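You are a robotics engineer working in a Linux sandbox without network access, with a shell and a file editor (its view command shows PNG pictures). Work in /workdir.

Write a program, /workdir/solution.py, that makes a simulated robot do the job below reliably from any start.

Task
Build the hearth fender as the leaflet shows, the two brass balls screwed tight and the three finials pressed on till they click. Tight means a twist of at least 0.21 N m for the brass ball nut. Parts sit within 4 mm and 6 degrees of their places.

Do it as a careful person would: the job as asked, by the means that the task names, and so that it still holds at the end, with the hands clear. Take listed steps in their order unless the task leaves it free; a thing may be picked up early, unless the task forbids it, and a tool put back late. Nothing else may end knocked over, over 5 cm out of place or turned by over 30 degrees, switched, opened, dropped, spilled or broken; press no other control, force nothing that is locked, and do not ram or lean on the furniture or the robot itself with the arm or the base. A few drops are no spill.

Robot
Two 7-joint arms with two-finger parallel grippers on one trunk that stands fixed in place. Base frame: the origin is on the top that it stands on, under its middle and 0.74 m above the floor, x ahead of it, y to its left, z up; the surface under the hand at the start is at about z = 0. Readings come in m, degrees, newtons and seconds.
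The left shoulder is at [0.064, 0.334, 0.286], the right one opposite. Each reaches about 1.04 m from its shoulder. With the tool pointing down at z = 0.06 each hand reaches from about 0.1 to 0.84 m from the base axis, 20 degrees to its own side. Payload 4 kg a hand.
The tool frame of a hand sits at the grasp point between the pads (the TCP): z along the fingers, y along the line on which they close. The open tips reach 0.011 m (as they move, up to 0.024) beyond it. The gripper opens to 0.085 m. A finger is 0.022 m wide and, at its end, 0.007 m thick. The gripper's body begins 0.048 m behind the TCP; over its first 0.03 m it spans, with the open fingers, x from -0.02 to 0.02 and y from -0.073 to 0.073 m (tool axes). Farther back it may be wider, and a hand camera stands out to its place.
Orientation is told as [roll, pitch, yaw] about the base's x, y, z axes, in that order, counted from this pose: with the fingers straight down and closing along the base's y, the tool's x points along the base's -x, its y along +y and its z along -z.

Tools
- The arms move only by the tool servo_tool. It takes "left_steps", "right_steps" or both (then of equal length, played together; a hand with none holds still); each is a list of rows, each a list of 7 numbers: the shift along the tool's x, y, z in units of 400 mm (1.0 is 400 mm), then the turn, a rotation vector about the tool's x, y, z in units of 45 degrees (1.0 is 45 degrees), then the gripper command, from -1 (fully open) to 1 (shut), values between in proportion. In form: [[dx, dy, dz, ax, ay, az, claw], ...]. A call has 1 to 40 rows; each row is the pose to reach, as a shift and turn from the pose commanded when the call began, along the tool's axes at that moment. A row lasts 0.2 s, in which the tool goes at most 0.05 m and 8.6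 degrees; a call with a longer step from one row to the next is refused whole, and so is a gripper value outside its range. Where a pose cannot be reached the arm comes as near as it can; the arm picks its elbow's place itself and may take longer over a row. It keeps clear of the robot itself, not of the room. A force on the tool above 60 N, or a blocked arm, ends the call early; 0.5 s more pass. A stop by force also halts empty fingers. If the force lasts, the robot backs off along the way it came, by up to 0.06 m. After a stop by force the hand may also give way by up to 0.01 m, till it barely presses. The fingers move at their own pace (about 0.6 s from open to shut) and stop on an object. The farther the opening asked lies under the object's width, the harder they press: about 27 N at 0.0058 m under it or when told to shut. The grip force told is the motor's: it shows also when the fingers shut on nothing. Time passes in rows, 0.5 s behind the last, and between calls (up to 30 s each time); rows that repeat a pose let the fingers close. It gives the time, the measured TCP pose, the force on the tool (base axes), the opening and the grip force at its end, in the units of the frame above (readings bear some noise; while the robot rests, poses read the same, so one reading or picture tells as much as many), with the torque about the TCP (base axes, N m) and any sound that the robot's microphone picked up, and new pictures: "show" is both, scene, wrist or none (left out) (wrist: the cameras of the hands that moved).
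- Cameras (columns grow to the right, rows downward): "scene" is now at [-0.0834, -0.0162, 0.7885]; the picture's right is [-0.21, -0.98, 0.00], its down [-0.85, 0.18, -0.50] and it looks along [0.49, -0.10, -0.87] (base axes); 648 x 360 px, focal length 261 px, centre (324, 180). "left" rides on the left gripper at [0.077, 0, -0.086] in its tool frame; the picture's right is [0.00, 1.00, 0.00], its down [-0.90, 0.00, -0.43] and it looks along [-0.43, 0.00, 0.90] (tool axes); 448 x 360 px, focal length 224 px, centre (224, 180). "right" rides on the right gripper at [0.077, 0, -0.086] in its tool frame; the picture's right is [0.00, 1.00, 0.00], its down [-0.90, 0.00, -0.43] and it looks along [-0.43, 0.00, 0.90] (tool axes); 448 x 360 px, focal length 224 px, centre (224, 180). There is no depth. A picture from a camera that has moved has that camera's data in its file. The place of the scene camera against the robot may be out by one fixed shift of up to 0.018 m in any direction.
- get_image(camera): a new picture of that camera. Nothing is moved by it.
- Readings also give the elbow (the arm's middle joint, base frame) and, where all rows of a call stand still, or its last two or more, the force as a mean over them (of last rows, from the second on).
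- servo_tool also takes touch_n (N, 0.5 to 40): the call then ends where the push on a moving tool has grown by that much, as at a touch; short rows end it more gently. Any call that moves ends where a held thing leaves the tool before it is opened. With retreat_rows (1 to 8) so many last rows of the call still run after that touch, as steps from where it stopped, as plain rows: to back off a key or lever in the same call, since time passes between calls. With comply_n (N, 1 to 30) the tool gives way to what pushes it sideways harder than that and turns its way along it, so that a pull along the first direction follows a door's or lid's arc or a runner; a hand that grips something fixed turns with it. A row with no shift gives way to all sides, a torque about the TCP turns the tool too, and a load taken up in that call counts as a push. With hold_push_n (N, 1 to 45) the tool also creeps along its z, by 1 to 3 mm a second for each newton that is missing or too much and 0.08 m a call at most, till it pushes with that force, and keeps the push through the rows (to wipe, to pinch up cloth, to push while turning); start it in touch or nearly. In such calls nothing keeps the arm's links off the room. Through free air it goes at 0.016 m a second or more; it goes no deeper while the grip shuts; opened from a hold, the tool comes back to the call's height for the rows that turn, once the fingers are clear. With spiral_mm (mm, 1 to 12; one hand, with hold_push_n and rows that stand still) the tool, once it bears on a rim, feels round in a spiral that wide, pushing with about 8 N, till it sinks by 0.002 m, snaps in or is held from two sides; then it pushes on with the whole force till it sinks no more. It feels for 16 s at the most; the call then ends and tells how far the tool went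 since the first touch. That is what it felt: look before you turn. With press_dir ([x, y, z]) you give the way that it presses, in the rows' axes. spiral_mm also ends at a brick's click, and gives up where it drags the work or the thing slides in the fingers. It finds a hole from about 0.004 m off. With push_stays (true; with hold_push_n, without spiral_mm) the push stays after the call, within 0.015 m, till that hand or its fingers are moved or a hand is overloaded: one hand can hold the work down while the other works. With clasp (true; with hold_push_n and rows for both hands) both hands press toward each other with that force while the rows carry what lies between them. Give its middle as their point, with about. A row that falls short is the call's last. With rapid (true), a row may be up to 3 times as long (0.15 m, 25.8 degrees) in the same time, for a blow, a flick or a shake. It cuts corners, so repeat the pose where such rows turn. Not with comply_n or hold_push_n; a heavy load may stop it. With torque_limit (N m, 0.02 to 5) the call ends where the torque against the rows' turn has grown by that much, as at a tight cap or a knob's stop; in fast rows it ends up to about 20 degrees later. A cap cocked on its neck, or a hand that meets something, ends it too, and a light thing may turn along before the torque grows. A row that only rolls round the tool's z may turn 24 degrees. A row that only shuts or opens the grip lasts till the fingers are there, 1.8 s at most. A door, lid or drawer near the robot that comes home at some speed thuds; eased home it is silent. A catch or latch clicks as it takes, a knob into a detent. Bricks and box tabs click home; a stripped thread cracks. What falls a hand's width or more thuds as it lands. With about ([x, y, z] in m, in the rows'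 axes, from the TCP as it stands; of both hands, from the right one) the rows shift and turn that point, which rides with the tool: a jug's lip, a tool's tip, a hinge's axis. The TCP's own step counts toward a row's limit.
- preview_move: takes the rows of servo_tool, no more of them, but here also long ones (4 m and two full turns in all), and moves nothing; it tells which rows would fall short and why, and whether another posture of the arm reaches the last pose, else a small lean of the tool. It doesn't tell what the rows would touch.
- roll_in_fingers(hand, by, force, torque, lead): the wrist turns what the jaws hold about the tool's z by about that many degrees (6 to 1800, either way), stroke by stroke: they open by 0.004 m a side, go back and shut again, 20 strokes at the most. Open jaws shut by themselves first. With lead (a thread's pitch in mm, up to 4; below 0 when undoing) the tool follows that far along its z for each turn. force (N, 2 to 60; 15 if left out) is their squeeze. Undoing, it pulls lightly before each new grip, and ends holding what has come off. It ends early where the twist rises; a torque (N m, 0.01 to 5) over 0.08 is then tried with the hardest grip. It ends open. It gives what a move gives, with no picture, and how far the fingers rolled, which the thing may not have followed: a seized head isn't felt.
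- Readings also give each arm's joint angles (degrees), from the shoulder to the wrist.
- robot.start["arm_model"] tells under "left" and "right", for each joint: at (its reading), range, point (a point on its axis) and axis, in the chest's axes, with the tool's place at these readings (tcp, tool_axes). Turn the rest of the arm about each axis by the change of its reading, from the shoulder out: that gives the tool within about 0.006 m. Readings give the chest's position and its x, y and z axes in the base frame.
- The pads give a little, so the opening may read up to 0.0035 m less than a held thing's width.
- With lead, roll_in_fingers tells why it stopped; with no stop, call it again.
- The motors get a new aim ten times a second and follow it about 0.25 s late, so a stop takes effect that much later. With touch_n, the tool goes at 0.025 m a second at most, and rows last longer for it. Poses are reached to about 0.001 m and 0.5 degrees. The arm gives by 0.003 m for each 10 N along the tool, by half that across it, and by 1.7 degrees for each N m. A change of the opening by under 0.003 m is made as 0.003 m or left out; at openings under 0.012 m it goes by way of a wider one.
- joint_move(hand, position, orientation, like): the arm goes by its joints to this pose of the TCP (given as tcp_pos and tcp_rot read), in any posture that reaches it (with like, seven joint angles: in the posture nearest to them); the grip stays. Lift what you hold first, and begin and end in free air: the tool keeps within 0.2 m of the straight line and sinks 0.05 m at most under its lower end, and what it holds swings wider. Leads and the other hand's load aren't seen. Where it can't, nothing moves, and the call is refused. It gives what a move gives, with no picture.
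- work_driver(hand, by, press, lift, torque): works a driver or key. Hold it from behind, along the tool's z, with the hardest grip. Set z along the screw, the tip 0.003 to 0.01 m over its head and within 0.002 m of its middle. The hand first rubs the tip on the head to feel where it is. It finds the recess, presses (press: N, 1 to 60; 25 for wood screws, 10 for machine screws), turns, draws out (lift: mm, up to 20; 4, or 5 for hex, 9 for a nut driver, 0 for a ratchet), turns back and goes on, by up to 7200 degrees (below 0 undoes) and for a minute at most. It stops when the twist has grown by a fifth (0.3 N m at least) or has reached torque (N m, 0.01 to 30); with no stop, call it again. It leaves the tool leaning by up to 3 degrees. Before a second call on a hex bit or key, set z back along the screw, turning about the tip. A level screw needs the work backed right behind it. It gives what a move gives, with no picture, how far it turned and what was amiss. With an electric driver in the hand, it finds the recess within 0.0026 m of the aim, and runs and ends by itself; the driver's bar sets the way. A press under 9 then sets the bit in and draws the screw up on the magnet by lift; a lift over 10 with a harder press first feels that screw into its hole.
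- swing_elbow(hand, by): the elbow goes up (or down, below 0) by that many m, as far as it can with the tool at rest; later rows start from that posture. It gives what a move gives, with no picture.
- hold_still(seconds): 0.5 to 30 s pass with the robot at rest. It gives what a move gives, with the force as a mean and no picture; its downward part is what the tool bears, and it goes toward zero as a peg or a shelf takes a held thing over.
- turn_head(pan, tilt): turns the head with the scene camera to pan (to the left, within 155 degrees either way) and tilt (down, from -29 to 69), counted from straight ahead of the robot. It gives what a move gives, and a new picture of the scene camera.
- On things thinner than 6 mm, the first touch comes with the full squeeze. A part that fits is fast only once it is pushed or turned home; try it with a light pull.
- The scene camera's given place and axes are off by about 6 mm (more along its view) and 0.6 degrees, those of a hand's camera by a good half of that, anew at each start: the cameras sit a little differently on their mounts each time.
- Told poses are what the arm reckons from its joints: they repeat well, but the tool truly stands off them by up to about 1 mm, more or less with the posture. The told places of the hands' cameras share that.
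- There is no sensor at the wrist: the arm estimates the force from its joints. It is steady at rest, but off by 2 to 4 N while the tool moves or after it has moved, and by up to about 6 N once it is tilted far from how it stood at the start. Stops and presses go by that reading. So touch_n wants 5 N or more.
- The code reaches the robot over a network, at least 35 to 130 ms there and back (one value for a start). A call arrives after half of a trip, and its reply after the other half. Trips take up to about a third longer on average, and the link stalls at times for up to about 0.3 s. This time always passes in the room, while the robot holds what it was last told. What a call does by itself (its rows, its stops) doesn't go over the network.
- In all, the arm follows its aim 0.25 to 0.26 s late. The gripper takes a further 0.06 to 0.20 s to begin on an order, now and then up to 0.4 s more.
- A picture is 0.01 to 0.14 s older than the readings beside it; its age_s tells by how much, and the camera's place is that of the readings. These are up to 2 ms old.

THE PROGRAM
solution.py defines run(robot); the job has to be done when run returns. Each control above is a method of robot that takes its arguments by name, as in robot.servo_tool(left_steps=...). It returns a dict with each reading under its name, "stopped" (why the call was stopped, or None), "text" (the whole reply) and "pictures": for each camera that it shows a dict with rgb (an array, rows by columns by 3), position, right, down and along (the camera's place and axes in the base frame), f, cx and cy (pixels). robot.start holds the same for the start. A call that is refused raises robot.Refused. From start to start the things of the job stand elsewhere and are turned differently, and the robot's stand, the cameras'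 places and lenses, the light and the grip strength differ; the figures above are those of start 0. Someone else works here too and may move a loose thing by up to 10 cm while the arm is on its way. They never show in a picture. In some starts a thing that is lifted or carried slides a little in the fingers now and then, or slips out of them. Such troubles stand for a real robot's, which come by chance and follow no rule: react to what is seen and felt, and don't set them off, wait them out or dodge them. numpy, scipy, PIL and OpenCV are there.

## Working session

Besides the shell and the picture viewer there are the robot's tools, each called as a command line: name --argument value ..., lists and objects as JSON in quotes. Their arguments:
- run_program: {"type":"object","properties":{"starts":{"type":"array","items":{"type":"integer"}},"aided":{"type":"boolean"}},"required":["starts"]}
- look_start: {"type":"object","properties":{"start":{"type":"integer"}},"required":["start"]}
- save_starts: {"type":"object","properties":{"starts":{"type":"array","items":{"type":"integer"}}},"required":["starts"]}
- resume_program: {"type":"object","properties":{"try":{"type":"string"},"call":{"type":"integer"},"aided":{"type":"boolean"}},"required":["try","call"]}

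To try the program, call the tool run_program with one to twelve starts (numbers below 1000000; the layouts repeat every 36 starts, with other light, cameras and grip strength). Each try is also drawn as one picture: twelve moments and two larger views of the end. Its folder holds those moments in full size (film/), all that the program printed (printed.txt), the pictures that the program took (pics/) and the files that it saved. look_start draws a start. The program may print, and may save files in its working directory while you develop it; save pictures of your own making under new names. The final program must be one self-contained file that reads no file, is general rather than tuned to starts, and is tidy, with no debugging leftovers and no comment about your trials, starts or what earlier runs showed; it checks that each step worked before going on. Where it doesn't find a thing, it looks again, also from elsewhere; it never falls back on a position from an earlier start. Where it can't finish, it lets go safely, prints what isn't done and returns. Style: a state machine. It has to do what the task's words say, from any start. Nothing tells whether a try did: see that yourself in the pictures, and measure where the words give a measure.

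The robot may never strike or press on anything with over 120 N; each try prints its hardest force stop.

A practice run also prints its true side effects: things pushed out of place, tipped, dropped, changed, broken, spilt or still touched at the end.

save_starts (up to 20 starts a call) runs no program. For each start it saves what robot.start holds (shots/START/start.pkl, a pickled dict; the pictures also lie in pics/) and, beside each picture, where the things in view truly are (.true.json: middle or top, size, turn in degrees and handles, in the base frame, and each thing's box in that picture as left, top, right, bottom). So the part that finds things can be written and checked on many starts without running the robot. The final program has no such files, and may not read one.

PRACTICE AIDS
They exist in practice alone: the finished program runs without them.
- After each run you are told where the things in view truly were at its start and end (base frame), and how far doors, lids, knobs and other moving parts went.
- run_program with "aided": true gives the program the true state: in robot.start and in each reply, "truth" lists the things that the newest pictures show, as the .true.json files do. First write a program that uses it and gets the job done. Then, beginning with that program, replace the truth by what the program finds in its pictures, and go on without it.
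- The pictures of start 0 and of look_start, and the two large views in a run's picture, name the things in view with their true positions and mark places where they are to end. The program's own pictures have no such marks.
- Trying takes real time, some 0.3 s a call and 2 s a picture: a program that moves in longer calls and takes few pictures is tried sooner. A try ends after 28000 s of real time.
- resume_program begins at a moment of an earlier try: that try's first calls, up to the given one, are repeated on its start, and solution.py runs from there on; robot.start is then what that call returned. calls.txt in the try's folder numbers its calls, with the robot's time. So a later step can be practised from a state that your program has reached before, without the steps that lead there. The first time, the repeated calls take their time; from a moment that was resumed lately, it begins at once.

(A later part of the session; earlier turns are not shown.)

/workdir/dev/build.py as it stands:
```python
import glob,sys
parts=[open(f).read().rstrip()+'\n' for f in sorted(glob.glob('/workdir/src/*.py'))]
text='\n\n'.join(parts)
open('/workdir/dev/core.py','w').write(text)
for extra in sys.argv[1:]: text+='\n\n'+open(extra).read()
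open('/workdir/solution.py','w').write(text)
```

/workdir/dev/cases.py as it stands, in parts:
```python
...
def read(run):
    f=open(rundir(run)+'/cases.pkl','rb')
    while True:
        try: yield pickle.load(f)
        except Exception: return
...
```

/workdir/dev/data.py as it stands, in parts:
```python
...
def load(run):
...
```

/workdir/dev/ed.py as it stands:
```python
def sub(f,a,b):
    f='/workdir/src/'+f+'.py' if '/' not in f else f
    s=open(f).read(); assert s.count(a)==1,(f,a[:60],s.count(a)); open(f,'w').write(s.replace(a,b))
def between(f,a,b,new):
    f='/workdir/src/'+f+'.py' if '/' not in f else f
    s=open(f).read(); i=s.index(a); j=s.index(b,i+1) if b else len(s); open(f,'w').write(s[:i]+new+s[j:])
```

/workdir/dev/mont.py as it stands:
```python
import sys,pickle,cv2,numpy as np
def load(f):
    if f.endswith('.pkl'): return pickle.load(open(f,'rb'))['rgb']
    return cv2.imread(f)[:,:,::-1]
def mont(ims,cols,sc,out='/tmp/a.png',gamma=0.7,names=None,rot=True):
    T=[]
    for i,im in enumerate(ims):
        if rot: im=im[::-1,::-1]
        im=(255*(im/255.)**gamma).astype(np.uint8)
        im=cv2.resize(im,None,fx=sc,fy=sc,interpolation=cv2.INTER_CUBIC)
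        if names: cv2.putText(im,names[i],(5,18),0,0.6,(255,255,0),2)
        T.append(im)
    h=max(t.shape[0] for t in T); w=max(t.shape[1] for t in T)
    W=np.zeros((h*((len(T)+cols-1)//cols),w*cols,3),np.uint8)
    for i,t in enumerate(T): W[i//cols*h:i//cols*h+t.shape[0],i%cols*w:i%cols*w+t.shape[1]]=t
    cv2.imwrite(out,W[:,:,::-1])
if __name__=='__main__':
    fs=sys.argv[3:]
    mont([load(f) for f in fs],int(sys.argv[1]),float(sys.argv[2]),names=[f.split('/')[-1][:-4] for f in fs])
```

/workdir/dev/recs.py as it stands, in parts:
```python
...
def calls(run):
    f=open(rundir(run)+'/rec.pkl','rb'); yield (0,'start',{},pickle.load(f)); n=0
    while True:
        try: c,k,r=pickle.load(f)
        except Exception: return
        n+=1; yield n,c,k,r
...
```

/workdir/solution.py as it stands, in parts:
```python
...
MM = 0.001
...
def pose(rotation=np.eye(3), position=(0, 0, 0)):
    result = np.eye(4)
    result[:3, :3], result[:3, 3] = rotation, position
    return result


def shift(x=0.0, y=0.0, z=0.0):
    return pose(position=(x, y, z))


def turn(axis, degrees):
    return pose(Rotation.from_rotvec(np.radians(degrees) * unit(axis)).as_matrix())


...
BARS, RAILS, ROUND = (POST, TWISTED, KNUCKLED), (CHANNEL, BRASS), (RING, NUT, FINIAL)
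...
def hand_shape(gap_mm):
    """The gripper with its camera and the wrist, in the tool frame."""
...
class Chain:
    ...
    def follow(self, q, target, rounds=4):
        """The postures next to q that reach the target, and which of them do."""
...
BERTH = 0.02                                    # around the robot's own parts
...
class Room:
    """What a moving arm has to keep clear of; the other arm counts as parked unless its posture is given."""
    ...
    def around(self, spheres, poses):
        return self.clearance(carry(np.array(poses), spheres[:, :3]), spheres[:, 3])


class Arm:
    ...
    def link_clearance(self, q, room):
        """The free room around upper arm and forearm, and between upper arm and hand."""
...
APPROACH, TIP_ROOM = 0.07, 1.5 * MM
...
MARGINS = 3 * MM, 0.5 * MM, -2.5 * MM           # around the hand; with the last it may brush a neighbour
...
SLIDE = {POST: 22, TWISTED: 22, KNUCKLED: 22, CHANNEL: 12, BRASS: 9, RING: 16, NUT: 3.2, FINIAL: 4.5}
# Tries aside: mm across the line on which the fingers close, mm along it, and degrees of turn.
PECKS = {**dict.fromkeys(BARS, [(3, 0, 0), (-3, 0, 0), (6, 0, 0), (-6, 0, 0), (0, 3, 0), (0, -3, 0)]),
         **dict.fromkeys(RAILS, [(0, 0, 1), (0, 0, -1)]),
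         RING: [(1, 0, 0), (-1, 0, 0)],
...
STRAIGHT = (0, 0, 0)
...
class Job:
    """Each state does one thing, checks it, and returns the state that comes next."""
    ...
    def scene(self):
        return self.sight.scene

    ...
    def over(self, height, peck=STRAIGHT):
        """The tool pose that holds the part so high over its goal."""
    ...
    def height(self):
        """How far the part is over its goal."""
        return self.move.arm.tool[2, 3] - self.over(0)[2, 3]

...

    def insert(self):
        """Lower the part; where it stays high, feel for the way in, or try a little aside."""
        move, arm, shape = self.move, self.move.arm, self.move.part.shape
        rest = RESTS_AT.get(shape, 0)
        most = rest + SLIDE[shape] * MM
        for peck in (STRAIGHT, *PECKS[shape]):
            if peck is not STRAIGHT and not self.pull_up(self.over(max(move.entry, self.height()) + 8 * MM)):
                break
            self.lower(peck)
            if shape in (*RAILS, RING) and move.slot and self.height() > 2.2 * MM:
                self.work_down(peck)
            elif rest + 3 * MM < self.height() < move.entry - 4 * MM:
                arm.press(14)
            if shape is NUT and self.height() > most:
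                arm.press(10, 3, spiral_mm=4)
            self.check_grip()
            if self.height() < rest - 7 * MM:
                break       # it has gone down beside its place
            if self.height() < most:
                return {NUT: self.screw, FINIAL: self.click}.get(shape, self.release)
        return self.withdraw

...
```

```bash
cd /workdir && grep -n "def tip_reach" -A6 solution.py; sed -n 60,128p src/b1_shapes.py; sed -n 85,206p src/g_sight.py; python3 - <<'E'
import json,glob,numpy as np,runpy
S=runpy.run_path('solution.py')
M=S['CAMERA_MOUNT']; pose=S['pose']
print(S['tip_reach'](0.012))
np.set_printoptions(precision=4,suppress=True,linewidth=150)
def tool(n):
    d=json.load(open(glob.glob(f'runs/032_start297/pics/{n:03d}_left.json')[0]))
    return pose(np.column_stack([d['right'],d['down'],d['along']]),d['position'])@np.linalg.inv(M)
holes=np.array([0.449,0.4705])+np.outer([-96,-48,0,48,96],[np.cos(np.radians(77)),np.sin(np.radians(77))])/1000
for n in (93,130,185,193,205,237,296,1454):
    T=tool(n)
    for h in (0.168,0.174,0.148):
        p=T[:3,3]+T[:3,2]*(h-T[2,3])/T[2,2]
        k=np.linalg.norm(holes-p[:2],axis=1).argmin()
        print(n,T[:3,3],T[:3,2],h,k,(p[:2]-holes[k])*1000)
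E
```

```text
228:def tip_reach(gap):
229-    """How far the finger tips reach beyond the TCP."""
230-    return (np.sqrt(57.15 ** 2 - (gap / MM / 2 - 5.9) ** 2) - 32.95) * MM
231-
232-
233-@functools.cache
234-def hand_shape(gap_mm):
class Shape:
    """Solids of one colour, with holes that go through and pits that do not."""

    def __init__(self, name, tone, solids, holes=(), pits=()):
        self.name, self.tone = name, tone
        self.solids, self.holes, self.pits = list(solids), list(holes), list(pits)
        self.vertices = np.vstack([s.vertices for s in self.solids])
        self.middle = (self.vertices.min(0) + self.vertices.max(0)) / 2
        self.spheres = np.vstack([s.spheres() for s in self.solids])

    def distance(self, points):
        outside = np.min([s.distance(points) for s in self.solids], 0)
        for hole in self.holes:
            outside = np.maximum(outside, -hole.distance(points * (1, 1, 0) + hole.frame[2, 3] * EZ).clip(None, 3 * MM))
        return outside


PLACES = (-120, -60, 0, 60, 120)        # mm along the base, where the bars stand
RACK_PLACES = (-96, -48, 0, 48, 96)
BASE_TOP, SOCKET_FLOOR, RACK_TOP, RACK_FLOOR = 46 * MM, 16 * MM, 40 * MM, 8 * MM
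KNUCKLE, COLLAR, SHOULDER, BAR_LENGTH = 75 * MM, 118 * MM, 174 * MM, 197 * MM      # above a bar's foot
RAIL_THICKNESS, RING_RADIUS, BALL_MIDDLE, BUD_BELLY = 8 * MM, 23.3 * MM, 20 * MM, 18 * MM


def squares(places, low, high, half):
    return [box((x - half, x + half), (-half, half), (low, high)) for x in places]


def make_base():
    solids = [box((-145, 145), (-16, 16), (12, 46))]
    for x in (-90, 90):
        solids.append(box((x - 10, x + 10), (-59, 59), (0, 10)))
        solids += [strut((x - 10, y, 10), (x + 10, y, 10), 10) for y in (-59, 59)]
    return Shape("fender base", "iron", solids, pits=squares(PLACES, 16, 44.2, 6.5))


SHANK = Solid([(0, 5), (1, 6), (173, 6)])
PIN = lathe([(173, 4), (191.5, 4), (197, 2)])
BASE = make_base()
FEET = Shape("ends of the base's feet", "iron", [box((x - 10, x + 10), (y - 14, y + 14), (0, 12))
                                                 for x in (-90, 90) for y in (-54, 54)])
POST = Shape("collared post", "iron", [SHANK, Solid([(106, 11), (118, 11)]),
                                       lathe([(173, 4), (194.5, 4), (196, 2.8)])])
TWISTED = Shape("twisted bar", "iron", [SHANK, lathe([(42, 7.3), (104, 7.3)]), PIN])
KNUCKLED = Shape("knuckled bar", "iron", [
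    SHANK, PIN, lathe([(64, 9), (71, 14.7), (79, 14.7), (86, 9)]),
    lathe([(57, 7), (59, 10.3), (62, 10.3)]), lathe([(88, 10.3), (91, 10.3), (93, 7)])])
CHANNEL = Shape("channel rail", "iron",
                [box((-140, 140), (-13, 13), (0, 8)), box((-140, 140), (9, 13), (8, 12)),
                 box((-140, 140), (-13, -9), (8, 12))], holes=squares(PLACES, 0, 8, 7.2))
BRASS = Shape("brass rail", "brass", [box((-140, 140), (-12, 12), (0, 8))],
              holes=[lathe([(0, 4.6), (8, 4.6)], shift(x * MM)) for x in PLACES])
RING = Shape("forged ring", "iron", [lathe([(-6, 23.3), (6, 23.3)])],
             holes=[lathe([(-6, 19.3), (6, 19.3)])])
NUT = Shape("brass ball nut", "brass", [
    lathe([(0, 8.5), (7, 8.5)]),
    lathe([(6, 8.5), (12, 13.3), (17, 15.3), (23, 15.3), (29, 12.5), (33, 8), (35, 3)])])
FINIAL = Shape("bud finial", "iron", [
    lathe([(0, 9), (7, 9)]), lathe([(6, 8.8), (12, 11.4), (17, 12), (24, 10.6)]),
    lathe([(24, 10.6), (32, 7.3), (42, 1.8)])])
RACK = Shape("bar block", "wood", [box((-120, 120), (-40, 40), (0, 40))])
RING_BLOCK = Shape("ring block", "wood", [box((-112, 112), (-25, 25), (0, 16))])
LEAFLET = Shape("leaflet", "iron", [strut((0, 1, 1), (0, 152, 264), 1, 210), box((-210, 210), (0, 193), (0, 1))])
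BARS, RAILS, ROUND = (POST, TWISTED, KNUCKLED), (CHANNEL, BRASS), (RING, NUT, FINIAL)
FIXTURES = {BASE: 1, RACK: 1, RING_BLOCK: 1}
PARTS = {CHANNEL: 1, BRASS: 1, KNUCKLED: 1, POST: 2, TWISTED: 2, NUT: 2, RING: 4, FINIAL: 3}

FULL_GAP = 0.0853

            for picture in fresh:
                arm.camera.learn(picture)
            pictures += fresh
            chosen += views + fresh
        adjust([base], chosen, ON_BENCH, (5 if near else 12) * MM, self.scene.without(base),
               cameras=[arm.camera for arm in self.arms])
        for picture in pictures:
            picture.develop()
        self.scene.put_fender(base.pose)
        self.calibrated = near

    def look_at_rack(self, pictures):
        """Add views across the block while a bar is still to be set, and see which bars stand in it."""
        scene = self.scene
        for rack in scene.of(RACK) if scene.loose(*BARS) or any(map(scene.missing, BARS)) else ():
            pictures += self.views(self.arms, rack.middle + 0.08 * EZ, 2, 0.33, high=True, across=rack.pose[:3, 1])
            scene.read_rack(pictures)

    def survey(self):
        """Look over the whole bench, and closer at all that is in doubt."""
        scene, pictures = self.scene, self.sweep()
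        if scene.of(BASE):
            self.find_fender(pictures)
            scene.review(pictures)
        else:
            scene.search([BASE], pictures)
            if not scene.of(BASE):
                return
            self.calibrate(pictures, near=False)
        if not scene.has_leaflet:
            scene.search_leaflets(pictures)
        scene.search(FIXTURES, pictures)
        self.look_at_rack(pictures)
        if not self.calibrated:
            if self.sweeps < 2 and not (scene.has_leaflet and scene.loose(*BARS)):
                return      # the hands go no lower till the tall things are known
            scene.clutter = Clutter(pictures, scene.things)
            self.calibrate(pictures, near=True)
            scene.review(pictures)
            scene.read_rack(pictures)
        if scene.mounted:
            scene.search_slots(pictures)
        scene.search([*FIXTURES, *PARTS], pictures)
        scene.clutter = Clutter(pictures, scene.things)
        inspected = []
        for _ in range(3):
            fresh = [part for part in scene.loose() if part not in inspected and scene.in_doubt(part)]
            if inspected and not fresh:
                break
            for part in fresh:
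                pictures += self.views(self.arms, part.middle, 3 if part.shape in BARS else 2)
            scene.review(pictures)
            scene.search(PARTS, pictures)
            inspected += fresh + [scene.base]
        self.make_do(pictures)
        scene.clutter = Clutter(pictures, scene.things)

    def make_do(self, pictures):
        """Where the part that comes next is nowhere plain to see, settle on the likeliest one after a closer look."""
        scene, shape = self.scene, self.scene.next_slots[0].shape
        for _ in range(2):
            if not scene.loose(shape):
                scene.search([shape], pictures, least=SURE / 3)
                for part in scene.loose(shape):
                    views = self.views(self.arms, part.middle, 3)
                    pictures += views
                    if examine(part, views, scene.things) < SURE / 2:
                        scene.dismiss(part)

    def look_around(self, place):
        """Bring the scene up to date around a place."""
        scene, place = self.scene, place * (1, 1, 0)
        at_fender = scene.base.shape.distance(carry(inverse(scene.base.pose), place[None] + 0.03 * EZ))[0] < 0.06
        pictures = self.views(self.arms, place + (0.1 if at_fender else 0.02) * EZ, 3, 0.33)
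        if not pictures:
            return
        self.find_fender(pictures)
        scene.review(pictures)
        scene.search([RACK, RING_BLOCK], pictures, place - 0.25, place + 0.25)
        if any(np.linalg.norm(rack.middle - place) < 0.22 for rack in scene.of(RACK)):
            self.look_at_rack(pictures)
        if at_fender:
            scene.search_slots(pictures)
            self.check_rings(pictures)
        scene.search(PARTS, pictures, place - 0.25, place + 0.25)
        scene.clutter.carve(pictures)
        scene.clutter.leave_out(scene.things)

    def check_rings(self, pictures):
        """Give up the rings that have fallen out, and with them the brass rail, as long as no nut holds that."""
        scene = self.scene
        rings = [slot for slot in scene.slots if slot.shape is RING and slot.part]
        for slot in () if any(part.shape is NUT for part in scene.mounted) else rings:
            if not (fills(slot.part, pictures, scene.without(slot.part), 0) or self.check_slot(slot)):
                next(slot for slot in scene.slots if slot.shape is BRASS).part = None

    def find_fender(self, pictures):
        """Follow the base if it has been moved."""
        scene = self.scene
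        base, before = scene.base, scene.base.pose
        views = best_views(base, pictures, 4)
        if agreement(base, views, scene.things)[1] < 0.7:
            return
        if examine(base, views, scene.things) < SURE:
            others = scene.without(base, *scene.mounted)
            field = Field("iron", pictures, others, scene.bench, base.middle - 0.2, base.middle + 0.2)
            found = max([base] + discover(BASE, 1, field, pictures, others, scene.doubt, 0), key=lambda t: t.score)
            base.pose = found.pose if found.score > SURE / 2 else before
        scene.put_fender(base.pose @ turn(EZ, 180 * (base.pose[:3, 0] @ before[:3, 0] < 0)))

    def check_slot(self, slot):
        """Look at a slot from several sides, and give up its part if that does not sit in it."""
        scene, part = self.scene, slot.part
        pictures = self.views(self.arms, part.middle, 3, dip=50)
        if pictures:
            self.find_fender(pictures)
        if not pictures or scene.sits(slot, pictures, benefit=20):
            return True
        slot.part, part.shape = None, kind_of(part, pictures, scene.without(part))
        if examine(part, pictures, scene.things) < SURE / 2:
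            scene.things.remove(part)
        return False
0.024199912510869163
93 [0.4498 0.4697 0.2394] [ 0.002  -0.0029 -1.    ] 0.168 2 [ 0.9652 -0.9853]
93 [0.4498 0.4697 0.2394] [ 0.002  -0.0029 -1.    ] 0.174 2 [ 0.9533 -0.9681]
93 [0.4498 0.4697 0.2394] [ 0.002  -0.0029 -1.    ] 0.148 2 [ 1.0048 -1.0427]
130 [0.461  0.5206 0.2391] [ 0.0007  0.0025 -1.    ] 0.168 3 [1.2331 3.5344]
130 [0.461  0.5206 0.2391] [ 0.0007  0.0025 -1.    ] 0.174 3 [1.2288 3.5195]
130 [0.461  0.5206 0.2391] [ 0.0007  0.0025 -1.    ] 0.148 3 [1.2473 3.5841]
185 [0.4504 0.5207 0.216 ] [ 0.974  -0.2265  0.0013] 0.168 4 [-34885.1191   8066.0806]
185 [0.4504 0.5207 0.216 ] [ 0.974  -0.2265  0.0013] 0.174 4 [-30528.4352   7052.74  ]
185 [0.4504 0.5207 0.216 ] [ 0.974  -0.2265  0.0013] 0.148 4 [-49407.3991  11443.8826]
193 [0.3819 0.5375 0.1524] [ 0.9738 -0.2272 -0.0013] 0.168 4 [-12230.6624   2807.0276]
193 [0.3819 0.5375 0.1524] [ 0.9738 -0.2272 -0.0013] 0.174 4 [-16900.6427   3896.8428]
193 [0.3819 0.5375 0.1524] [ 0.9738 -0.2272 -0.0013] 0.148 3 [3346.7362 -778.9197]
205 [0.4614 0.522  0.2392] [-0.0073  0.0044 -1.    ] 0.168 3 [1.0684 5.0506]
205 [0.4614 0.522  0.2392] [-0.0073  0.0044 -1.    ] 0.174 3 [1.1123 5.0242]
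205 [0.4614 0.522  0.2392] [-0.0073  0.0044 -1.    ] 0.148 3 [0.9221 5.1384]
237 [0.4356 0.426  0.2394] [-0.0043  0.0034 -0.9999] 0.168 1 [-2.9217  2.4937]
237 [0.4356 0.426  0.2394] [-0.0043  0.0034 -0.9999] 0.174 1 [-2.8958  2.4733]
237 [0.4356 0.426  0.2394] [-0.0043  0.0034 -0.9999] 0.148 1 [-3.0082  2.5619]
296 [0.4689 0.5662 0.239 ] [ 0.0078 -0.0043 -1.    ] 0.168 4 [-1.1352  1.8577]
296 [0.4689 0.5662 0.239 ] [ 0.0078 -0.0043 -1.    ] 0.174 4 [-1.1822  1.8834]
296 [0.4689 0.5662 0.239 ] [ 0.0078 -0.0043 -1.    ] 0.148 4 [-0.9785  1.7723]
1454 [0.4614 0.5193 0.2396] [-0.0033  0.001  -1.    ] 0.168 3 [1.4075 2.1366]
1454 [0.4614 0.5193 0.2396] [-0.0033  0.001  -1.    ] 0.174 3 [1.4273 2.1304]
1454 [0.4614 0.5193 0.2396] [-0.0033  0.001  -1.    ] 0.148 3 [1.3418 2.1571]
```

```bash
cd /workdir && python3 - <<'E'
from PIL import Image, ImageDraw
import glob,os,json,numpy as np
s=297
def sheet(ns,name,cols=4):
    W=Image.new("RGB",(448*cols,360*((len(ns)+cols-1)//cols)))
    for i,n in enumerate(ns):
        f=glob.glob(f"runs/032_start{s}/pics/{n:03d}_*.png")[0]
        im=Image.open(f).convert("RGB").resize((448,360)); ImageDraw.Draw(im).text((4,4),os.path.basename(f),fill=(255,255,0))
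        W.paste(im,(448*(i%cols),360*(i//cols)))
    W.save(f"/tmp/w/m/{name}.png")
sheet([580,592,633,678,881,891,932,977,1425,1436,185,193],"t3")
import runpy
S=runpy.run_path('solution.py'); M=S['CAMERA_MOUNT']
for n in (592,633,891,932,1436,343,384,467,509,766,1016,1188,1315):
    g=np.array(Image.open(f"runs/032_start297/pics/{n:03d}_left.png").convert("L"),float)
    out=[]
    rows=range(4,84,12) if n in (592,633,891,932,1436) else range(130,200,12)
    for r in rows:
        p=g[r-3:r+4,200:256].mean(0); d=np.abs(np.gradient(p))
        def peak(a,b):
            k=a+d[a:b].argmax(); w=d[k-1:k+2]; return 200+k+(w[2]-w[0])/w.sum()
        l,rr=peak(4,24),peak(34,52)
        out.append(f"{(l+rr)/2:.1f}/{rr-l:.1f}")
    print(n,*out)
E
```

```text
592 228.6/34.7 226.0/38.5 228.5/33.0 228.4/32.6 227.7/33.0 225.5/28.3 225.2/28.1
633 224.4/33.1 224.4/33.1 224.7/31.8 226.9/35.9 227.2/34.3 224.2/30.9 224.2/30.1
891 228.3/34.8 226.0/38.3 225.8/37.7 228.2/32.0 227.0/33.8 228.4/34.6 224.0/25.9
932 224.7/33.1 224.0/33.6 224.8/31.7 226.8/35.9 225.0/29.3 224.2/30.4 224.1/30.3
1436 229.0/30.5 228.8/30.1 228.8/29.1 228.9/28.2 228.9/27.8 227.7/29.0 228.3/26.1
343 228.0/28.4 229.7/22.6 231.2/21.9 230.4/19.4 227.2/25.9 226.8/24.2
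384 226.2/26.2 228.1/21.6 229.0/23.9 227.6/21.6 228.1/21.5 226.5/23.4
467 223.6/36.9 229.7/23.0 227.3/26.6 229.4/21.3 229.4/21.9 227.3/24.6
509 222.5/35.5 229.2/21.8 226.9/24.4 226.9/24.4 227.0/24.8 227.1/24.0
766 228.0/28.2 229.7/22.5 230.4/24.5 229.2/21.8 227.3/26.3 227.1/24.4
1016 223.6/37.2 229.9/22.6 227.9/26.2 229.6/22.4 227.6/25.4 227.1/24.5
1188 228.0/28.1 229.5/22.7 231.4/22.7 229.3/22.7 227.6/25.7 227.0/24.5
1315 223.7/36.9 230.1/23.1 229.7/22.7 229.3/21.9 227.5/25.7 227.5/24.8
```

View /tmp/w/m/t3.png

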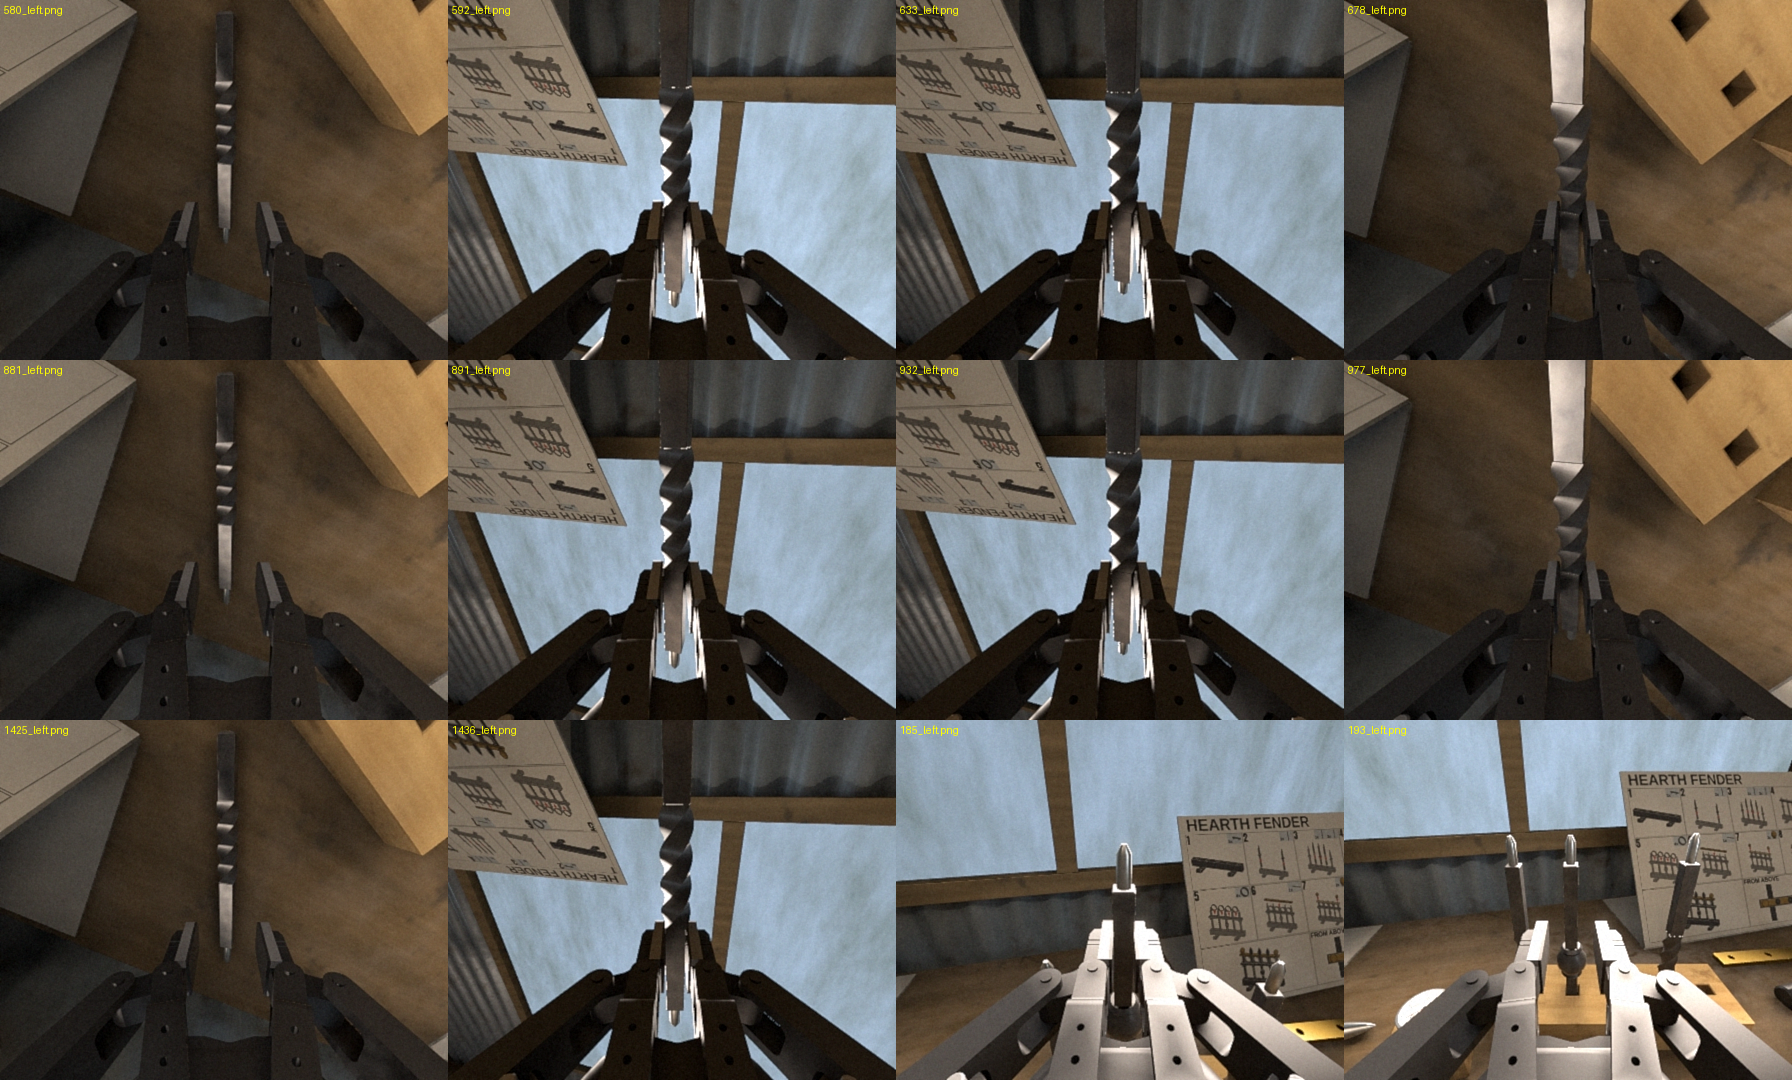

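```bash
cd /workdir && sed -n 234,242p src/g_sight.py; grep -n "^class Room" -A62 src/e_arm.py; grep -n "    def glide" -A50 src/e_arm.py; grep -n "get_image" runs/032_start297/calls.txt | sed -n 60,75p | tr '\n' ' '; sed -n 283,300p runs/032_start297/calls.txt | tr '\n' ';'
```

```text
            blind |= scene.clutter.clearance(ground[:, None], 0.0) < 0.015
            options.append((blind.mean() + 1.5 * distance, len(options), tool))
        for _, k, tool in sorted(options):
            way = line(arm.tool, tool, 0.02)
            q, reached = arm.chain.follow(arm.q[None], tool)
            if k == 0 or (room.around(np.vstack(arm.spheres()), way).min() > 0.01 and reached[0]
                          and arm.link_clearance(q, room)[0] > 0.012 and arm.can_glide(tool)):
                return k and arm.glide(tool, rest=1)

15:class Room:
16-    """What a moving arm has to keep clear of; the other arm counts as parked unless its posture is given."""
17-
18-    def __init__(self, arm, things, scene=None, other_posture=PARKED, berth=BERTH):
19-        self.things, self.scene = Obstacles([*things, MAST, *(scene.bench.walls if scene else ())]), scene
20-        self.body, self.berth = Obstacles([HEAD] + arm.other.body(other_posture)), berth
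21-        self.column, self.mast = Obstacles(arm.body(arm.q)[:1]), Obstacles([MAST])
22-
23-    def clearance(self, centres, radii, of_links=False):
24-        free = np.minimum(self.things.clearance(centres, radii), (centres[..., 2] - radii).min(1) + 3 * MM)
25-        for body in (self.body, self.mast if of_links else self.column):
26-            free = np.minimum(free, body.clearance(centres, radii, 0.04 + self.berth) - self.berth)
27-        return np.minimum(free, self.scene.clutter.clearance(centres, radii)) if self.scene else free
28-
29-    def screens(self, eye, point):
30-        return (any(solids.hides(eye, point[None]).any() for solids in (self.things, self.body, self.column))
31-                or self.scene.clutter.clearance(np.linspace(point, eye, 20)[None], 0.008)[0] < 0)
32-
33-    def around(self, spheres, poses):
34-        return self.clearance(carry(np.array(poses), spheres[:, :3]), spheres[:, 3])
35-
36-
37-class Arm:
38-    """One arm: its readings, its plans in joint space and its moves."""
39-
40-    def __init__(self, link, side):
41-        self.link, self.side, self.other = link, side, None
42-        start = link.reply
43-        self.chain = Chain(start["arm_model"][side],
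44-                           pose(np.array(start["chest axes"]).T, start["chest position"]))
45-        self.camera = Camera()
46-        self.opening = FULL_GAP
47-        self.load = None            # the thing in the fingers, with its pose in the tool frame
48-        self.trail = []             # the postures by way of which it has lately come
49-
50-    def reading(self, name):
51-        return np.array(self.link.reply[f"{self.side}_{name}"], float)
52-
53-    @property
54-    def tool(self):
55-        turned = Rotation.from_euler("xyz", self.reading("tcp_rot"), degrees=True).as_matrix()
56-        return pose(turned @ TOOL_DOWN, self.reading("tcp_pos"))
57-
58-    @property
59-    def q(self):
60-        return np.radians(self.reading("joint angles"))
61-
62-    @property
63-    def gap(self):
64-        return float(np.clip(self.reading("finger_gap"), 0, FULL_GAP))
65-
66-    @property
67-    def held(self):
68-        return Thing(self.load.shape, self.tool @ self.load.pose)
69-
70-    def body(self, q):
71-        """Column, upper arm, forearm and hand in a posture."""
72-        tools, points, _ = self.chain.forward(q[None])
73-        shoulder, elbow, wrist = points[0, [1, 3, 5]] / MM
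74-        links = [strut(self.chain.shoulder / MM * (1, 1, 0), self.chain.shoulder / MM + 50 * EZ, 50)]
75-        links += [strut(a - 45 * unit(b - a), b + 45 * unit(b - a), LINK_RADIUS / MM)
76-                  for a, b in ((shoulder, elbow), (elbow, wrist))]
77-        return ([Thing(Shape("link", None, [link]), np.eye(4)) for link in links]
218:    def glide(self, target, step=0.02, rest=0, **options):
219-        """Move the tool on a straight line and stay there for some rows. Tells whether nothing stopped it."""
220-        poses = line(self.tool, target, step) + [target] * rest
221-        return not any(self.play(poses[k:k + 40], **options)["stopped"] for k in range(0, len(poses), 40))
222-
223-    def rub(self, force, shifts, **options):
224-        """Push straight down with a force, and shift the tool sideways by each of some vectors meanwhile."""
225-        here = self.tool
226-        poses = [shift(*way[:2]) @ here for way in shifts]
227-        self.play(poses, hold_push_n=force, press_dir=(-here[2, :3]).tolist(), **options)
228-
229-    def press(self, force, rows=5, **options):
230-        self.rub(force, np.zeros((rows, 3)), **options)
231-
232-    def ease(self):
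233-        """Take back a push, which would drive the hand down once the fingers open."""
234-        if self.reading("contact_force")[2] > 7:
235-            self.press(3, 3)
236-
237-    def can_glide(self, *targets):
238-        """Whether the robot itself finds these poses in reach, one after the other."""
239-        reply = self.link.ask("preview_move", **self.rows(targets))
240-        return "fall short" not in reply["text"]
241-
242-    def set_fingers(self, opening):
243-        self.opening = float(np.clip(opening, 0, FULL_GAP))
244-        if abs(self.gap - self.opening) > 2 * MM:
245-            self.play([self.tool] * 2)
246-
247-
248-class Link:
249-    """The robot's controls, with the newest readings and what was heard."""
250-
251-    def __init__(self, robot):
252-        self.robot, self.refused, self.reply = robot, robot.Refused, robot.start
253-        self.sounds = ""
254-
255-    def ask(self, control, **arguments):
256-        return getattr(self.robot, control)(**arguments)
257-
258-    def call(self, control, **arguments):
259-        self.reply = self.ask(control, **arguments)
260-        self.sounds += " ".join(row for row in self.reply["text"].splitlines() if row.startswith("heard"))
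261-        return self.reply
252:252 602.8 s get_image 254:254 609.1 s get_image 260:260 619.5 s get_image 272:272 637.6 s get_image 274:274 639.6 s get_image 277:277 648.5 s get_image 284:284 659.8 s get_image 288:288 668.3 s get_image 294:294 680.2 s get_image 305:305 702.8 s get_image 345:345 744.9 s get_image 388:388 802.4 s get_image 393:393 812.0 s get_image 397:397 820.4 s get_image 399:399 824.4 s get_image 401:401 830.0 s get_image 283 659.8 s servo_tool;284 659.8 s get_image;285 661.6 s servo_tool;286 663.3 s joint_move;287 668.2 s joint_move;288 668.3 s get_image;289 670.2 s servo_tool;290 677.3 s joint_move;291 679.2 s joint_move;292 680.1 s servo_tool;293 680.1 s preview_move;294 680.2 s get_image;295 681.2 s servo_tool;296 683.7 s servo_tool;297 684.7 s servo_tool;298 686.0 s servo_tool;299 689.0 s servo_tool;300 690.9 s joint_move;
```

```bash
cd /workdir && cp solution.py /tmp/w/solution_032.py && python3 - <<'E'
import sys; sys.path[:0]=['dev']
from ed import *
sub('h_job','''# Tries aside: mm across the line on which the fingers close, mm along it, and degrees of turn.
PECKS = {**dict.fromkeys(BARS, [(3, 0, 0), (-3, 0, 0), (6, 0, 0), (-6, 0, 0), (0, 3, 0), (0, -3, 0)]),
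''','''ASKEW = 9       # degrees by which a square bar may sit turned between the pads
# Tries aside: mm across the line on which the fingers close, mm along it, and degrees of turn.
PECKS = {**dict.fromkeys(BARS, [(3, 0, 0), (-3, 0, 0), (0, 0, ASKEW), (0, 0, -ASKEW), (6, 0, 0), (-6, 0, 0),
                                (0, 3, 0), (0, -3, 0), *itertools.product((3, -3), [0], (ASKEW, -ASKEW))]),
''')
sub('h_job','''    def insert(self):
        """Lower the part; where it stays high, feel for the way in, or try a little aside."""
''','''    def has_room(self, peck):
        """Whether the arm can go down for a try and come back from it."""
        arm, down = self.move.arm, self.over(0, peck)
        room = Room(arm, self.scene.things, self.scene, berth=BERTH / 2)
        way = [self.over(self.move.entry, peck), down, down @ shift(z=-APPROACH)]
        q, reached = arm.chain.follow(arm.q[None], down)
        return (room.around(hand_shape(round(self.put.opening / MM)).spheres, way).min() > MARGINS[-1]
                and reached[0] and arm.link_clearance(q, room)[0] > 0)

    def insert(self):
        """Lower the part; where it stays high, feel for the way in, or try a little aside or turned."""
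''')
sub('h_job','''        for peck in (STRAIGHT, *PECKS[shape]):
            if peck is not''','''        for peck in (STRAIGHT, *PECKS[shape]):
            if abs(peck[2]) == ASKEW and not self.has_room(peck):
                continue
            if peck is not''')
E
python3 dev/build.py && awk 'length>120' solution.py | wc -l
cat > /tmp/w/replay2.py <<'E'
import os; os.environ['OPENBLAS_NUM_THREADS']='1'
import sys,runpy; sys.path[:0]=['/workdir/dev']
from recs import calls
C=calls(sys.argv[1])
class Robot:
    class Refused(Exception): pass
    start=next(C)[3]
    def __getattr__(s,name):
        def f(**k):
            n,c,a,r=next(C)
            if c!=name: raise RuntimeError('diverged at %d: %s for %s'%(n,name,c))
            if isinstance(r,str): raise s.Refused(r)
            return r
        return f
src=open('/workdir/solution.py').read(); S={}; exec(compile(src,'solution.py','exec'),S)
J=S['Job']; old=J.insert
def insert(self):
    if self.move.part.shape in S['BARS']:
        print('  room',self.move.part.shape.name,bool(self.move.slot),round(self.move.arm.tool[2,2],2),[bool(self.has_room(p)) for p in ((0,0,0),(0,0,9),(0,0,-9))],flush=True)
    elif len(sys.argv)>2: sys.exit()
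    return old(self)
J.insert=insert
S['run'](Robot())
E
cd /tmp/w/t && (timeout 100 python3 /tmp/w/replay2.py 027_start246 > a.txt 2>&1 & (timeout 50 python3 /tmp/w/replay2.py 027_start251 x; timeout 50 python3 /tmp/w/replay2.py 027_start274 x) > b.txt 2>&1; wait); cat a.txt b.txt
```

```text
0
  room collared post True -1.0 [True, True, True]
Step 2: a collared post is in place
  room collared post True -1.0 [True, True, True]
Step 2: a collared post is in place
Setback: the knuckled bar is not where it was
  room knuckled bar True -1.0 [True, True, True]
Step 3: a knuckled bar is in place
  room twisted bar True -1.0 [True, True, True]
Step 3: a twisted bar is in place
  room twisted bar True -1.0 [True, True, True]
```

```bash
cd /workdir && cp solution.py /tmp/w/solution_final.py && grep -n "arm_model" runs/030_start241/solution.py | cut -c1-160; head -3 runs/030_start241/calls.txt; head -5 runs/030_start241/printed.txt; cat >> solution.py <<'E'


_lower, _count, _room = Job.lower, Job.count, Job.has_room


def _l(self, peck):
    _lower(self, peck)
    print("  peck", self.move.part.shape.name, bool(self.move.slot), peck, "height", round(self.height() / MM, 1),
          "gap", round(self.move.arm.gap / MM, 1), "tool z", self.move.arm.tool[:3, 2].round(2), flush=True)


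def _r(self, peck):
    ok = _room(self, peck)
    print("  room", peck, ok, flush=True)
    return ok


def _c(self):
    _count(self)


Job.lower, Job.count, Job.has_room = _l, _c, _r
MOST_SETBACKS = 1
E
python3 -c "import ast;ast.parse(open('solution.py').read())"
```

```text
1455:        self.chain = Chain(start["arm_model"][side],
1 7.8 s joint_move
2 12.3 s joint_move
3 16.8 s joint_move
placed 5 setbacks 1 cpu 85 real 542 calls 161 mem 394
```

resume_program --try "032_start297" --call 287 --aided false

```text
start 297: the program ran to its end; ended at 1506 s after 257 calls; force stops 1, the hardest at 68 N; side effects: jig holder was pushed out of place; picture: runs/033_start297/film.png
truly, at the start (base frame, m): fender base middle [0.36, 0.165, 0.023], turned -90.0 degrees; collared post middle [0.46, 0.517, 0.106], turned -103.0 degrees; twisted bar middle [0.471, 0.564, 0.106], turned -103.0 degrees; knuckled bar middle [0.502, 0.193, 0.019], turned 17.0 degrees; twisted bar middle [0.438, 0.424, 0.106], turned -103.0 degrees; collared post middle [0.449, 0.47, 0.106], turned -103.0 degrees; channel rail middle [0.126, 0.105, 0.006], turned -71.0 degrees; brass rail middle [0.476, 0.145, 0.004], turned -97.0 degrees; forged ring middle [0.343, -0.061, 0.023], turned -140.0 degrees; forged ring middle [0.24, 0.093, 0.023], turned -48.0 degrees; forged ring middle [0.357, -0.172, 0.023], turned 107.0 degrees; forged ring middle [0.168, -0.156, 0.023], turned 55.0 degrees; brass ball nut middle [0.545, -0.115, 0.018], turned -130.0 degrees; bud finial middle [0.229, -0.324, 0.012], turned -159.0 degrees; bud finial middle [0.403, -0.078, 0.012], turned -118.0 degrees; bud finial middle [0.147, -0.077, 0.012], turned 110.0 degrees
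truly, at the end (base frame, m): fender base middle [0.493, 0.322, 0.023], turned -100.0 degrees; collared post middle [0.513, 0.44, 0.114], turned -100.0 degrees; twisted bar middle [0.482, 0.263, 0.114], turned -100.0 degrees; knuckled bar middle [0.493, 0.322, 0.114], turned -10.0 degrees; twisted bar middle [0.588, 0.486, 0.007], turned 95.0 degrees; collared post middle [0.472, 0.203, 0.114], turned -100.0 degrees; channel rail middle [0.126, 0.105, 0.006], turned -71.0 degrees; brass rail middle [0.547, 0.158, 0.004], turned -101.0 degrees; forged ring middle [0.343, -0.061, 0.023], turned -140.0 degrees; forged ring middle [0.24, 0.093, 0.023], turned -48.0 degrees; forged ring middle [0.357, -0.172, 0.023], turned 107.0 degrees; forged ring middle [0.168, -0.156, 0.023], turned 55.0 degrees; brass ball nut middle [0.545, -0.115, 0.018], turned -130.0 degrees; bud finial middle [0.229, -0.324, 0.012], turned -159.0 degrees; bud finial middle [0.403, -0.078, 0.012], turned -118.0 degrees; bud finial middle [0.147, -0.077, 0.012], turned 110.0 degrees
Setback: the left arm was stopped on its way: stopped (left hand): the force on the tool passed its limit at 68 N (the readings are from after the stop); the commanded pose is now the measured one
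  peck collared post True (0, 0, 0) height -4.0 gap 12.1 tool z [-0.  0. -1.]
Step 2: a collared post is in place
Not done: collared post (step 2), knuckled bar (step 3), twisted bar (step 3), twisted bar (step 3), channel rail (step 4), forged ring (step 5), forged ring (step 5), forged ring (step 5), forged ring (step 5), brass rail (step 6), brass ball nut (step 7), brass ball nut (step 7), bud finial (step 8), bud finial (step 8), bud finial (step 8)
```

```bash
cd /workdir && cp /tmp/w/solution_final.py solution.py && awk '{printf "%s %s %s; ", $1,$2,$4}' runs/033_start297/calls.txt | tail -c 5200; ls runs/033_start297/pics/*.png | xargs -n1 basename | sort -n | tr '\n' ' '
```

```text
e; 311 720.6 get_image; 312 722.9 joint_move; 313 723.0 get_image; 314 725.2 joint_move; 315 725.3 get_image; 316 727.5 joint_move; 317 727.6 get_image; 318 730.0 joint_move; 319 730.1 get_image; 320 737.1 joint_move; 321 737.1 get_image; 322 769.7 joint_move; 323 775.0 joint_move; 324 775.1 get_image; 325 784.0 joint_move; 326 784.0 get_image; 327 788.1 joint_move; 328 791.1 joint_move; 329 791.1 get_image; 330 793.9 joint_move; 331 793.9 get_image; 332 796.7 joint_move; 333 798.7 joint_move; 334 798.8 get_image; 335 801.2 joint_move; 336 801.3 get_image; 337 803.6 joint_move; 338 803.7 get_image; 339 806.1 joint_move; 340 806.2 get_image; 341 808.3 joint_move; 342 808.4 get_image; 343 811.3 joint_move; 344 811.3 get_image; 345 813.9 joint_move; 346 813.9 get_image; 347 816.1 joint_move; 348 816.2 get_image; 349 819.5 joint_move; 350 821.8 joint_move; 351 821.8 get_image; 352 824.1 joint_move; 353 824.2 get_image; 354 832.1 joint_move; 355 832.1 get_image; 356 840.9 joint_move; 357 846.2 joint_move; 358 846.2 get_image; 359 855.0 joint_move; 360 855.1 get_image; 361 860.3 joint_move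; 362 860.4 get_image; 363 865.3 joint_move; 364 865.3 get_image; 365 873.3 joint_move; 366 873.4 get_image; 367 879.3 joint_move; 368 879.4 get_image; 369 883.2 joint_move; 370 887.6 joint_move; 371 887.7 get_image; 372 891.8 joint_move; 373 895.6 joint_move; 374 895.7 get_image; 375 901.0 joint_move; 376 901.1 get_image; 377 910.2 joint_move; 378 910.2 get_image; 379 944.1 joint_move; 380 944.9 joint_move; 381 948.0 joint_move; 382 948.0 get_image; 383 949.1 joint_move; 384 952.2 joint_move; 385 954.8 joint_move; 386 958.6 joint_move; 387 958.7 get_image; 388 961.1 joint_move; 389 961.1 get_image; 390 963.2 joint_move; 391 967.1 joint_move; 392 967.2 get_image; 393 975.8 joint_move; 394 975.9 get_image; 395 977.7 joint_move; 396 977.7 get_image; 397 982.4 joint_move; 398 986.4 joint_move; 399 986.4 get_image; 400 990.3 joint_move; 401 993.9 joint_move; 402 994.0 get_image; 403 998.8 joint_move; 404 998.9 get_image; 405 1032.2 joint_move; 406 1035.6 joint_move; 407 1035.6 get_image; 408 1042.3 joint_move; 409 1042.3 get_image; 410 1045.0 joint_move; 411 1045.0 get_image; 412 1049.2 joint_move; 413 1049.2 get_image; 414 1081.7 joint_move; 415 1081.8 get_image; 416 1087.5 joint_move; 417 1087.6 get_image; 418 1091.2 joint_move; 419 1094.2 joint_move; 420 1095.0 joint_move; 421 1101.3 joint_move; 422 1106.0 joint_move; 423 1106.1 get_image; 424 1110.1 joint_move; 425 1113.7 joint_move; 426 1113.7 get_image; 427 1118.5 joint_move; 428 1118.5 get_image; 429 1151.6 joint_move; 430 1151.7 get_image; 431 1158.7 joint_move; 432 1158.8 get_image; 433 1163.2 joint_move; 434 1163.2 get_image; 435 1167.5 joint_move; 436 1167.5 get_image; 437 1171.7 joint_move; 438 1174.8 joint_move; 439 1174.8 get_image; 440 1177.7 joint_move; 441 1180.0 joint_move; 442 1180.1 get_image; 443 1202.6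 joint_move; 444 1202.6 get_image; 445 1208.6 joint_move; 446 1208.6 get_image; 447 1214.2 joint_move; 448 1214.3 get_image; 449 1217.0 joint_move; 450 1217.0 get_image; 451 1225.6 joint_move; 452 1225.7 get_image; 453 1229.1 joint_move; 454 1229.1 get_image; 455 1233.7 turn_head; 456 1238.0 joint_move; 457 1238.1 get_image; 458 1240.2 joint_move; 459 1240.2 get_image; 460 1243.4 joint_move; 461 1243.5 get_image; 462 1245.5 joint_move; 463 1245.5 get_image; 464 1248.1 joint_move; 465 1248.1 get_image; 466 1251.0 joint_move; 467 1251.0 get_image; 468 1253.3 joint_move; 469 1253.3 get_image; 470 1255.3 joint_move; 471 1260.8 joint_move; 472 1260.9 get_image; 473 1263.4 joint_move; 474 1263.5 get_image; 475 1266.5 joint_move; 476 1266.6 get_image; 477 1269.9 joint_move; 478 1270.0 get_image; 479 1274.7 joint_move; 480 1277.0 joint_move; 481 1277.1 get_image; 482 1279.3 joint_move; 483 1279.4 get_image; 484 1281.3 joint_move; 485 1286.8 joint_move; 486 1286.8 get_image; 487 1294.3 joint_move; 488 1298.5 joint_move; 489 1303.7 joint_move; 490 1303.7 get_image; 491 1310.2 joint_move; 492 1310.2 get_image; 493 1343.1 joint_move; 494 1343.1 get_image; 495 1348.1 joint_move; 496 1348.1 get_image; 497 1352.0 joint_move; 498 1352.0 get_image; 499 1354.6 joint_move; 500 1357.7 joint_move; 501 1357.7 get_image; 502 1361.9 joint_move; 503 1367.6 joint_move; 504 1367.7 get_image; 505 1398.4 joint_move; 506 1398.5 get_image; 507 1401.0 joint_move; 508 1403.2 joint_move; 509 1404.0 joint_move; 510 1408.6 joint_move; 511 1412.5 joint_move; 512 1412.6 get_image; 513 1416.7 joint_move; 514 1421.0 joint_move; 515 1424.0 servo_tool; 516 1426.6 joint_move; 517 1426.7 get_image; 518 1432.7 joint_move; 519 1432.8 get_image; 520 1438.0 joint_move; 521 1438.1 get_image; 522 1443.5 joint_move; 523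 1443.5 get_image; 524 1453.3 joint_move; 525 1453.3 get_image; 526 1469.5 servo_tool; 527 1474.2 joint_move; 528 1480.0 joint_move; 529 1481.0 servo_tool; 530 1481.0 preview_move; 531 1481.1 get_image; 532 1482.1 servo_tool; 533 1484.8 servo_tool; 534 1485.8 servo_tool; 535 1487.1 servo_tool; 536 1487.8 servo_tool; 537 1489.0 servo_tool; 538 1490.2 servo_tool; 539 1494.0 servo_tool; 540 1494.1 get_image; 541 1495.7 servo_tool; 542 1503.0 joint_move; 543 1503.1 get_image; 544 1506.4 joint_move; 329_scene.png 330_scene.png 332_left.png 334_left.png 336_left.png 338_left.png 340_left.png 342_left.png 344_left.png 346_left.png 351_right.png 353_right.png 355_right.png 357_right.png 359_right.png 361_right.png 365_left.png 367_left.png 370_left.png 372_left.png 375_left.png 377_left.png 379_left.png 381_left.png 383_left.png 386_left.png 388_left.png 390_left.png 393_right.png 395_right.png 397_right.png 400_left.png 403_left.png 405_left.png 407_left.png 409_left.png 411_left.png 414_right.png 417_right.png 420_right.png 422_right.png 426_right.png 432_left.png 434_left.png 437_left.png 439_left.png 441_left.png 444_left.png 447_left.png 449_left.png 453_left.png 455_left.png 457_left.png 459_left.png 461_left.png 464_left.png 470_left.png 473_left.png 475_left.png 478_left.png 480_left.png 482_left.png 484_left.png 487_left.png 490_left.png 492_left.png 494_left.png 497_left.png 499_left.png 501_left.png 503_left.png 504_scene.png 506_left.png 508_left.png 510_left.png 512_left.png 514_left.png 516_left.png 518_left.png 521_left.png 523_left.png 525_left.png 527_left.png 530_right.png 532_right.png 535_right.png 540_left.png 542_left.png 544_left.png 546_left.png 548_left.png 551_left.png 554_left.png 557_left.png 563_left.png 568_left.png 570_left.png 572_left.png 574_left.png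 576_left.png 583_left.png 592_left.png 595_left.png 
```

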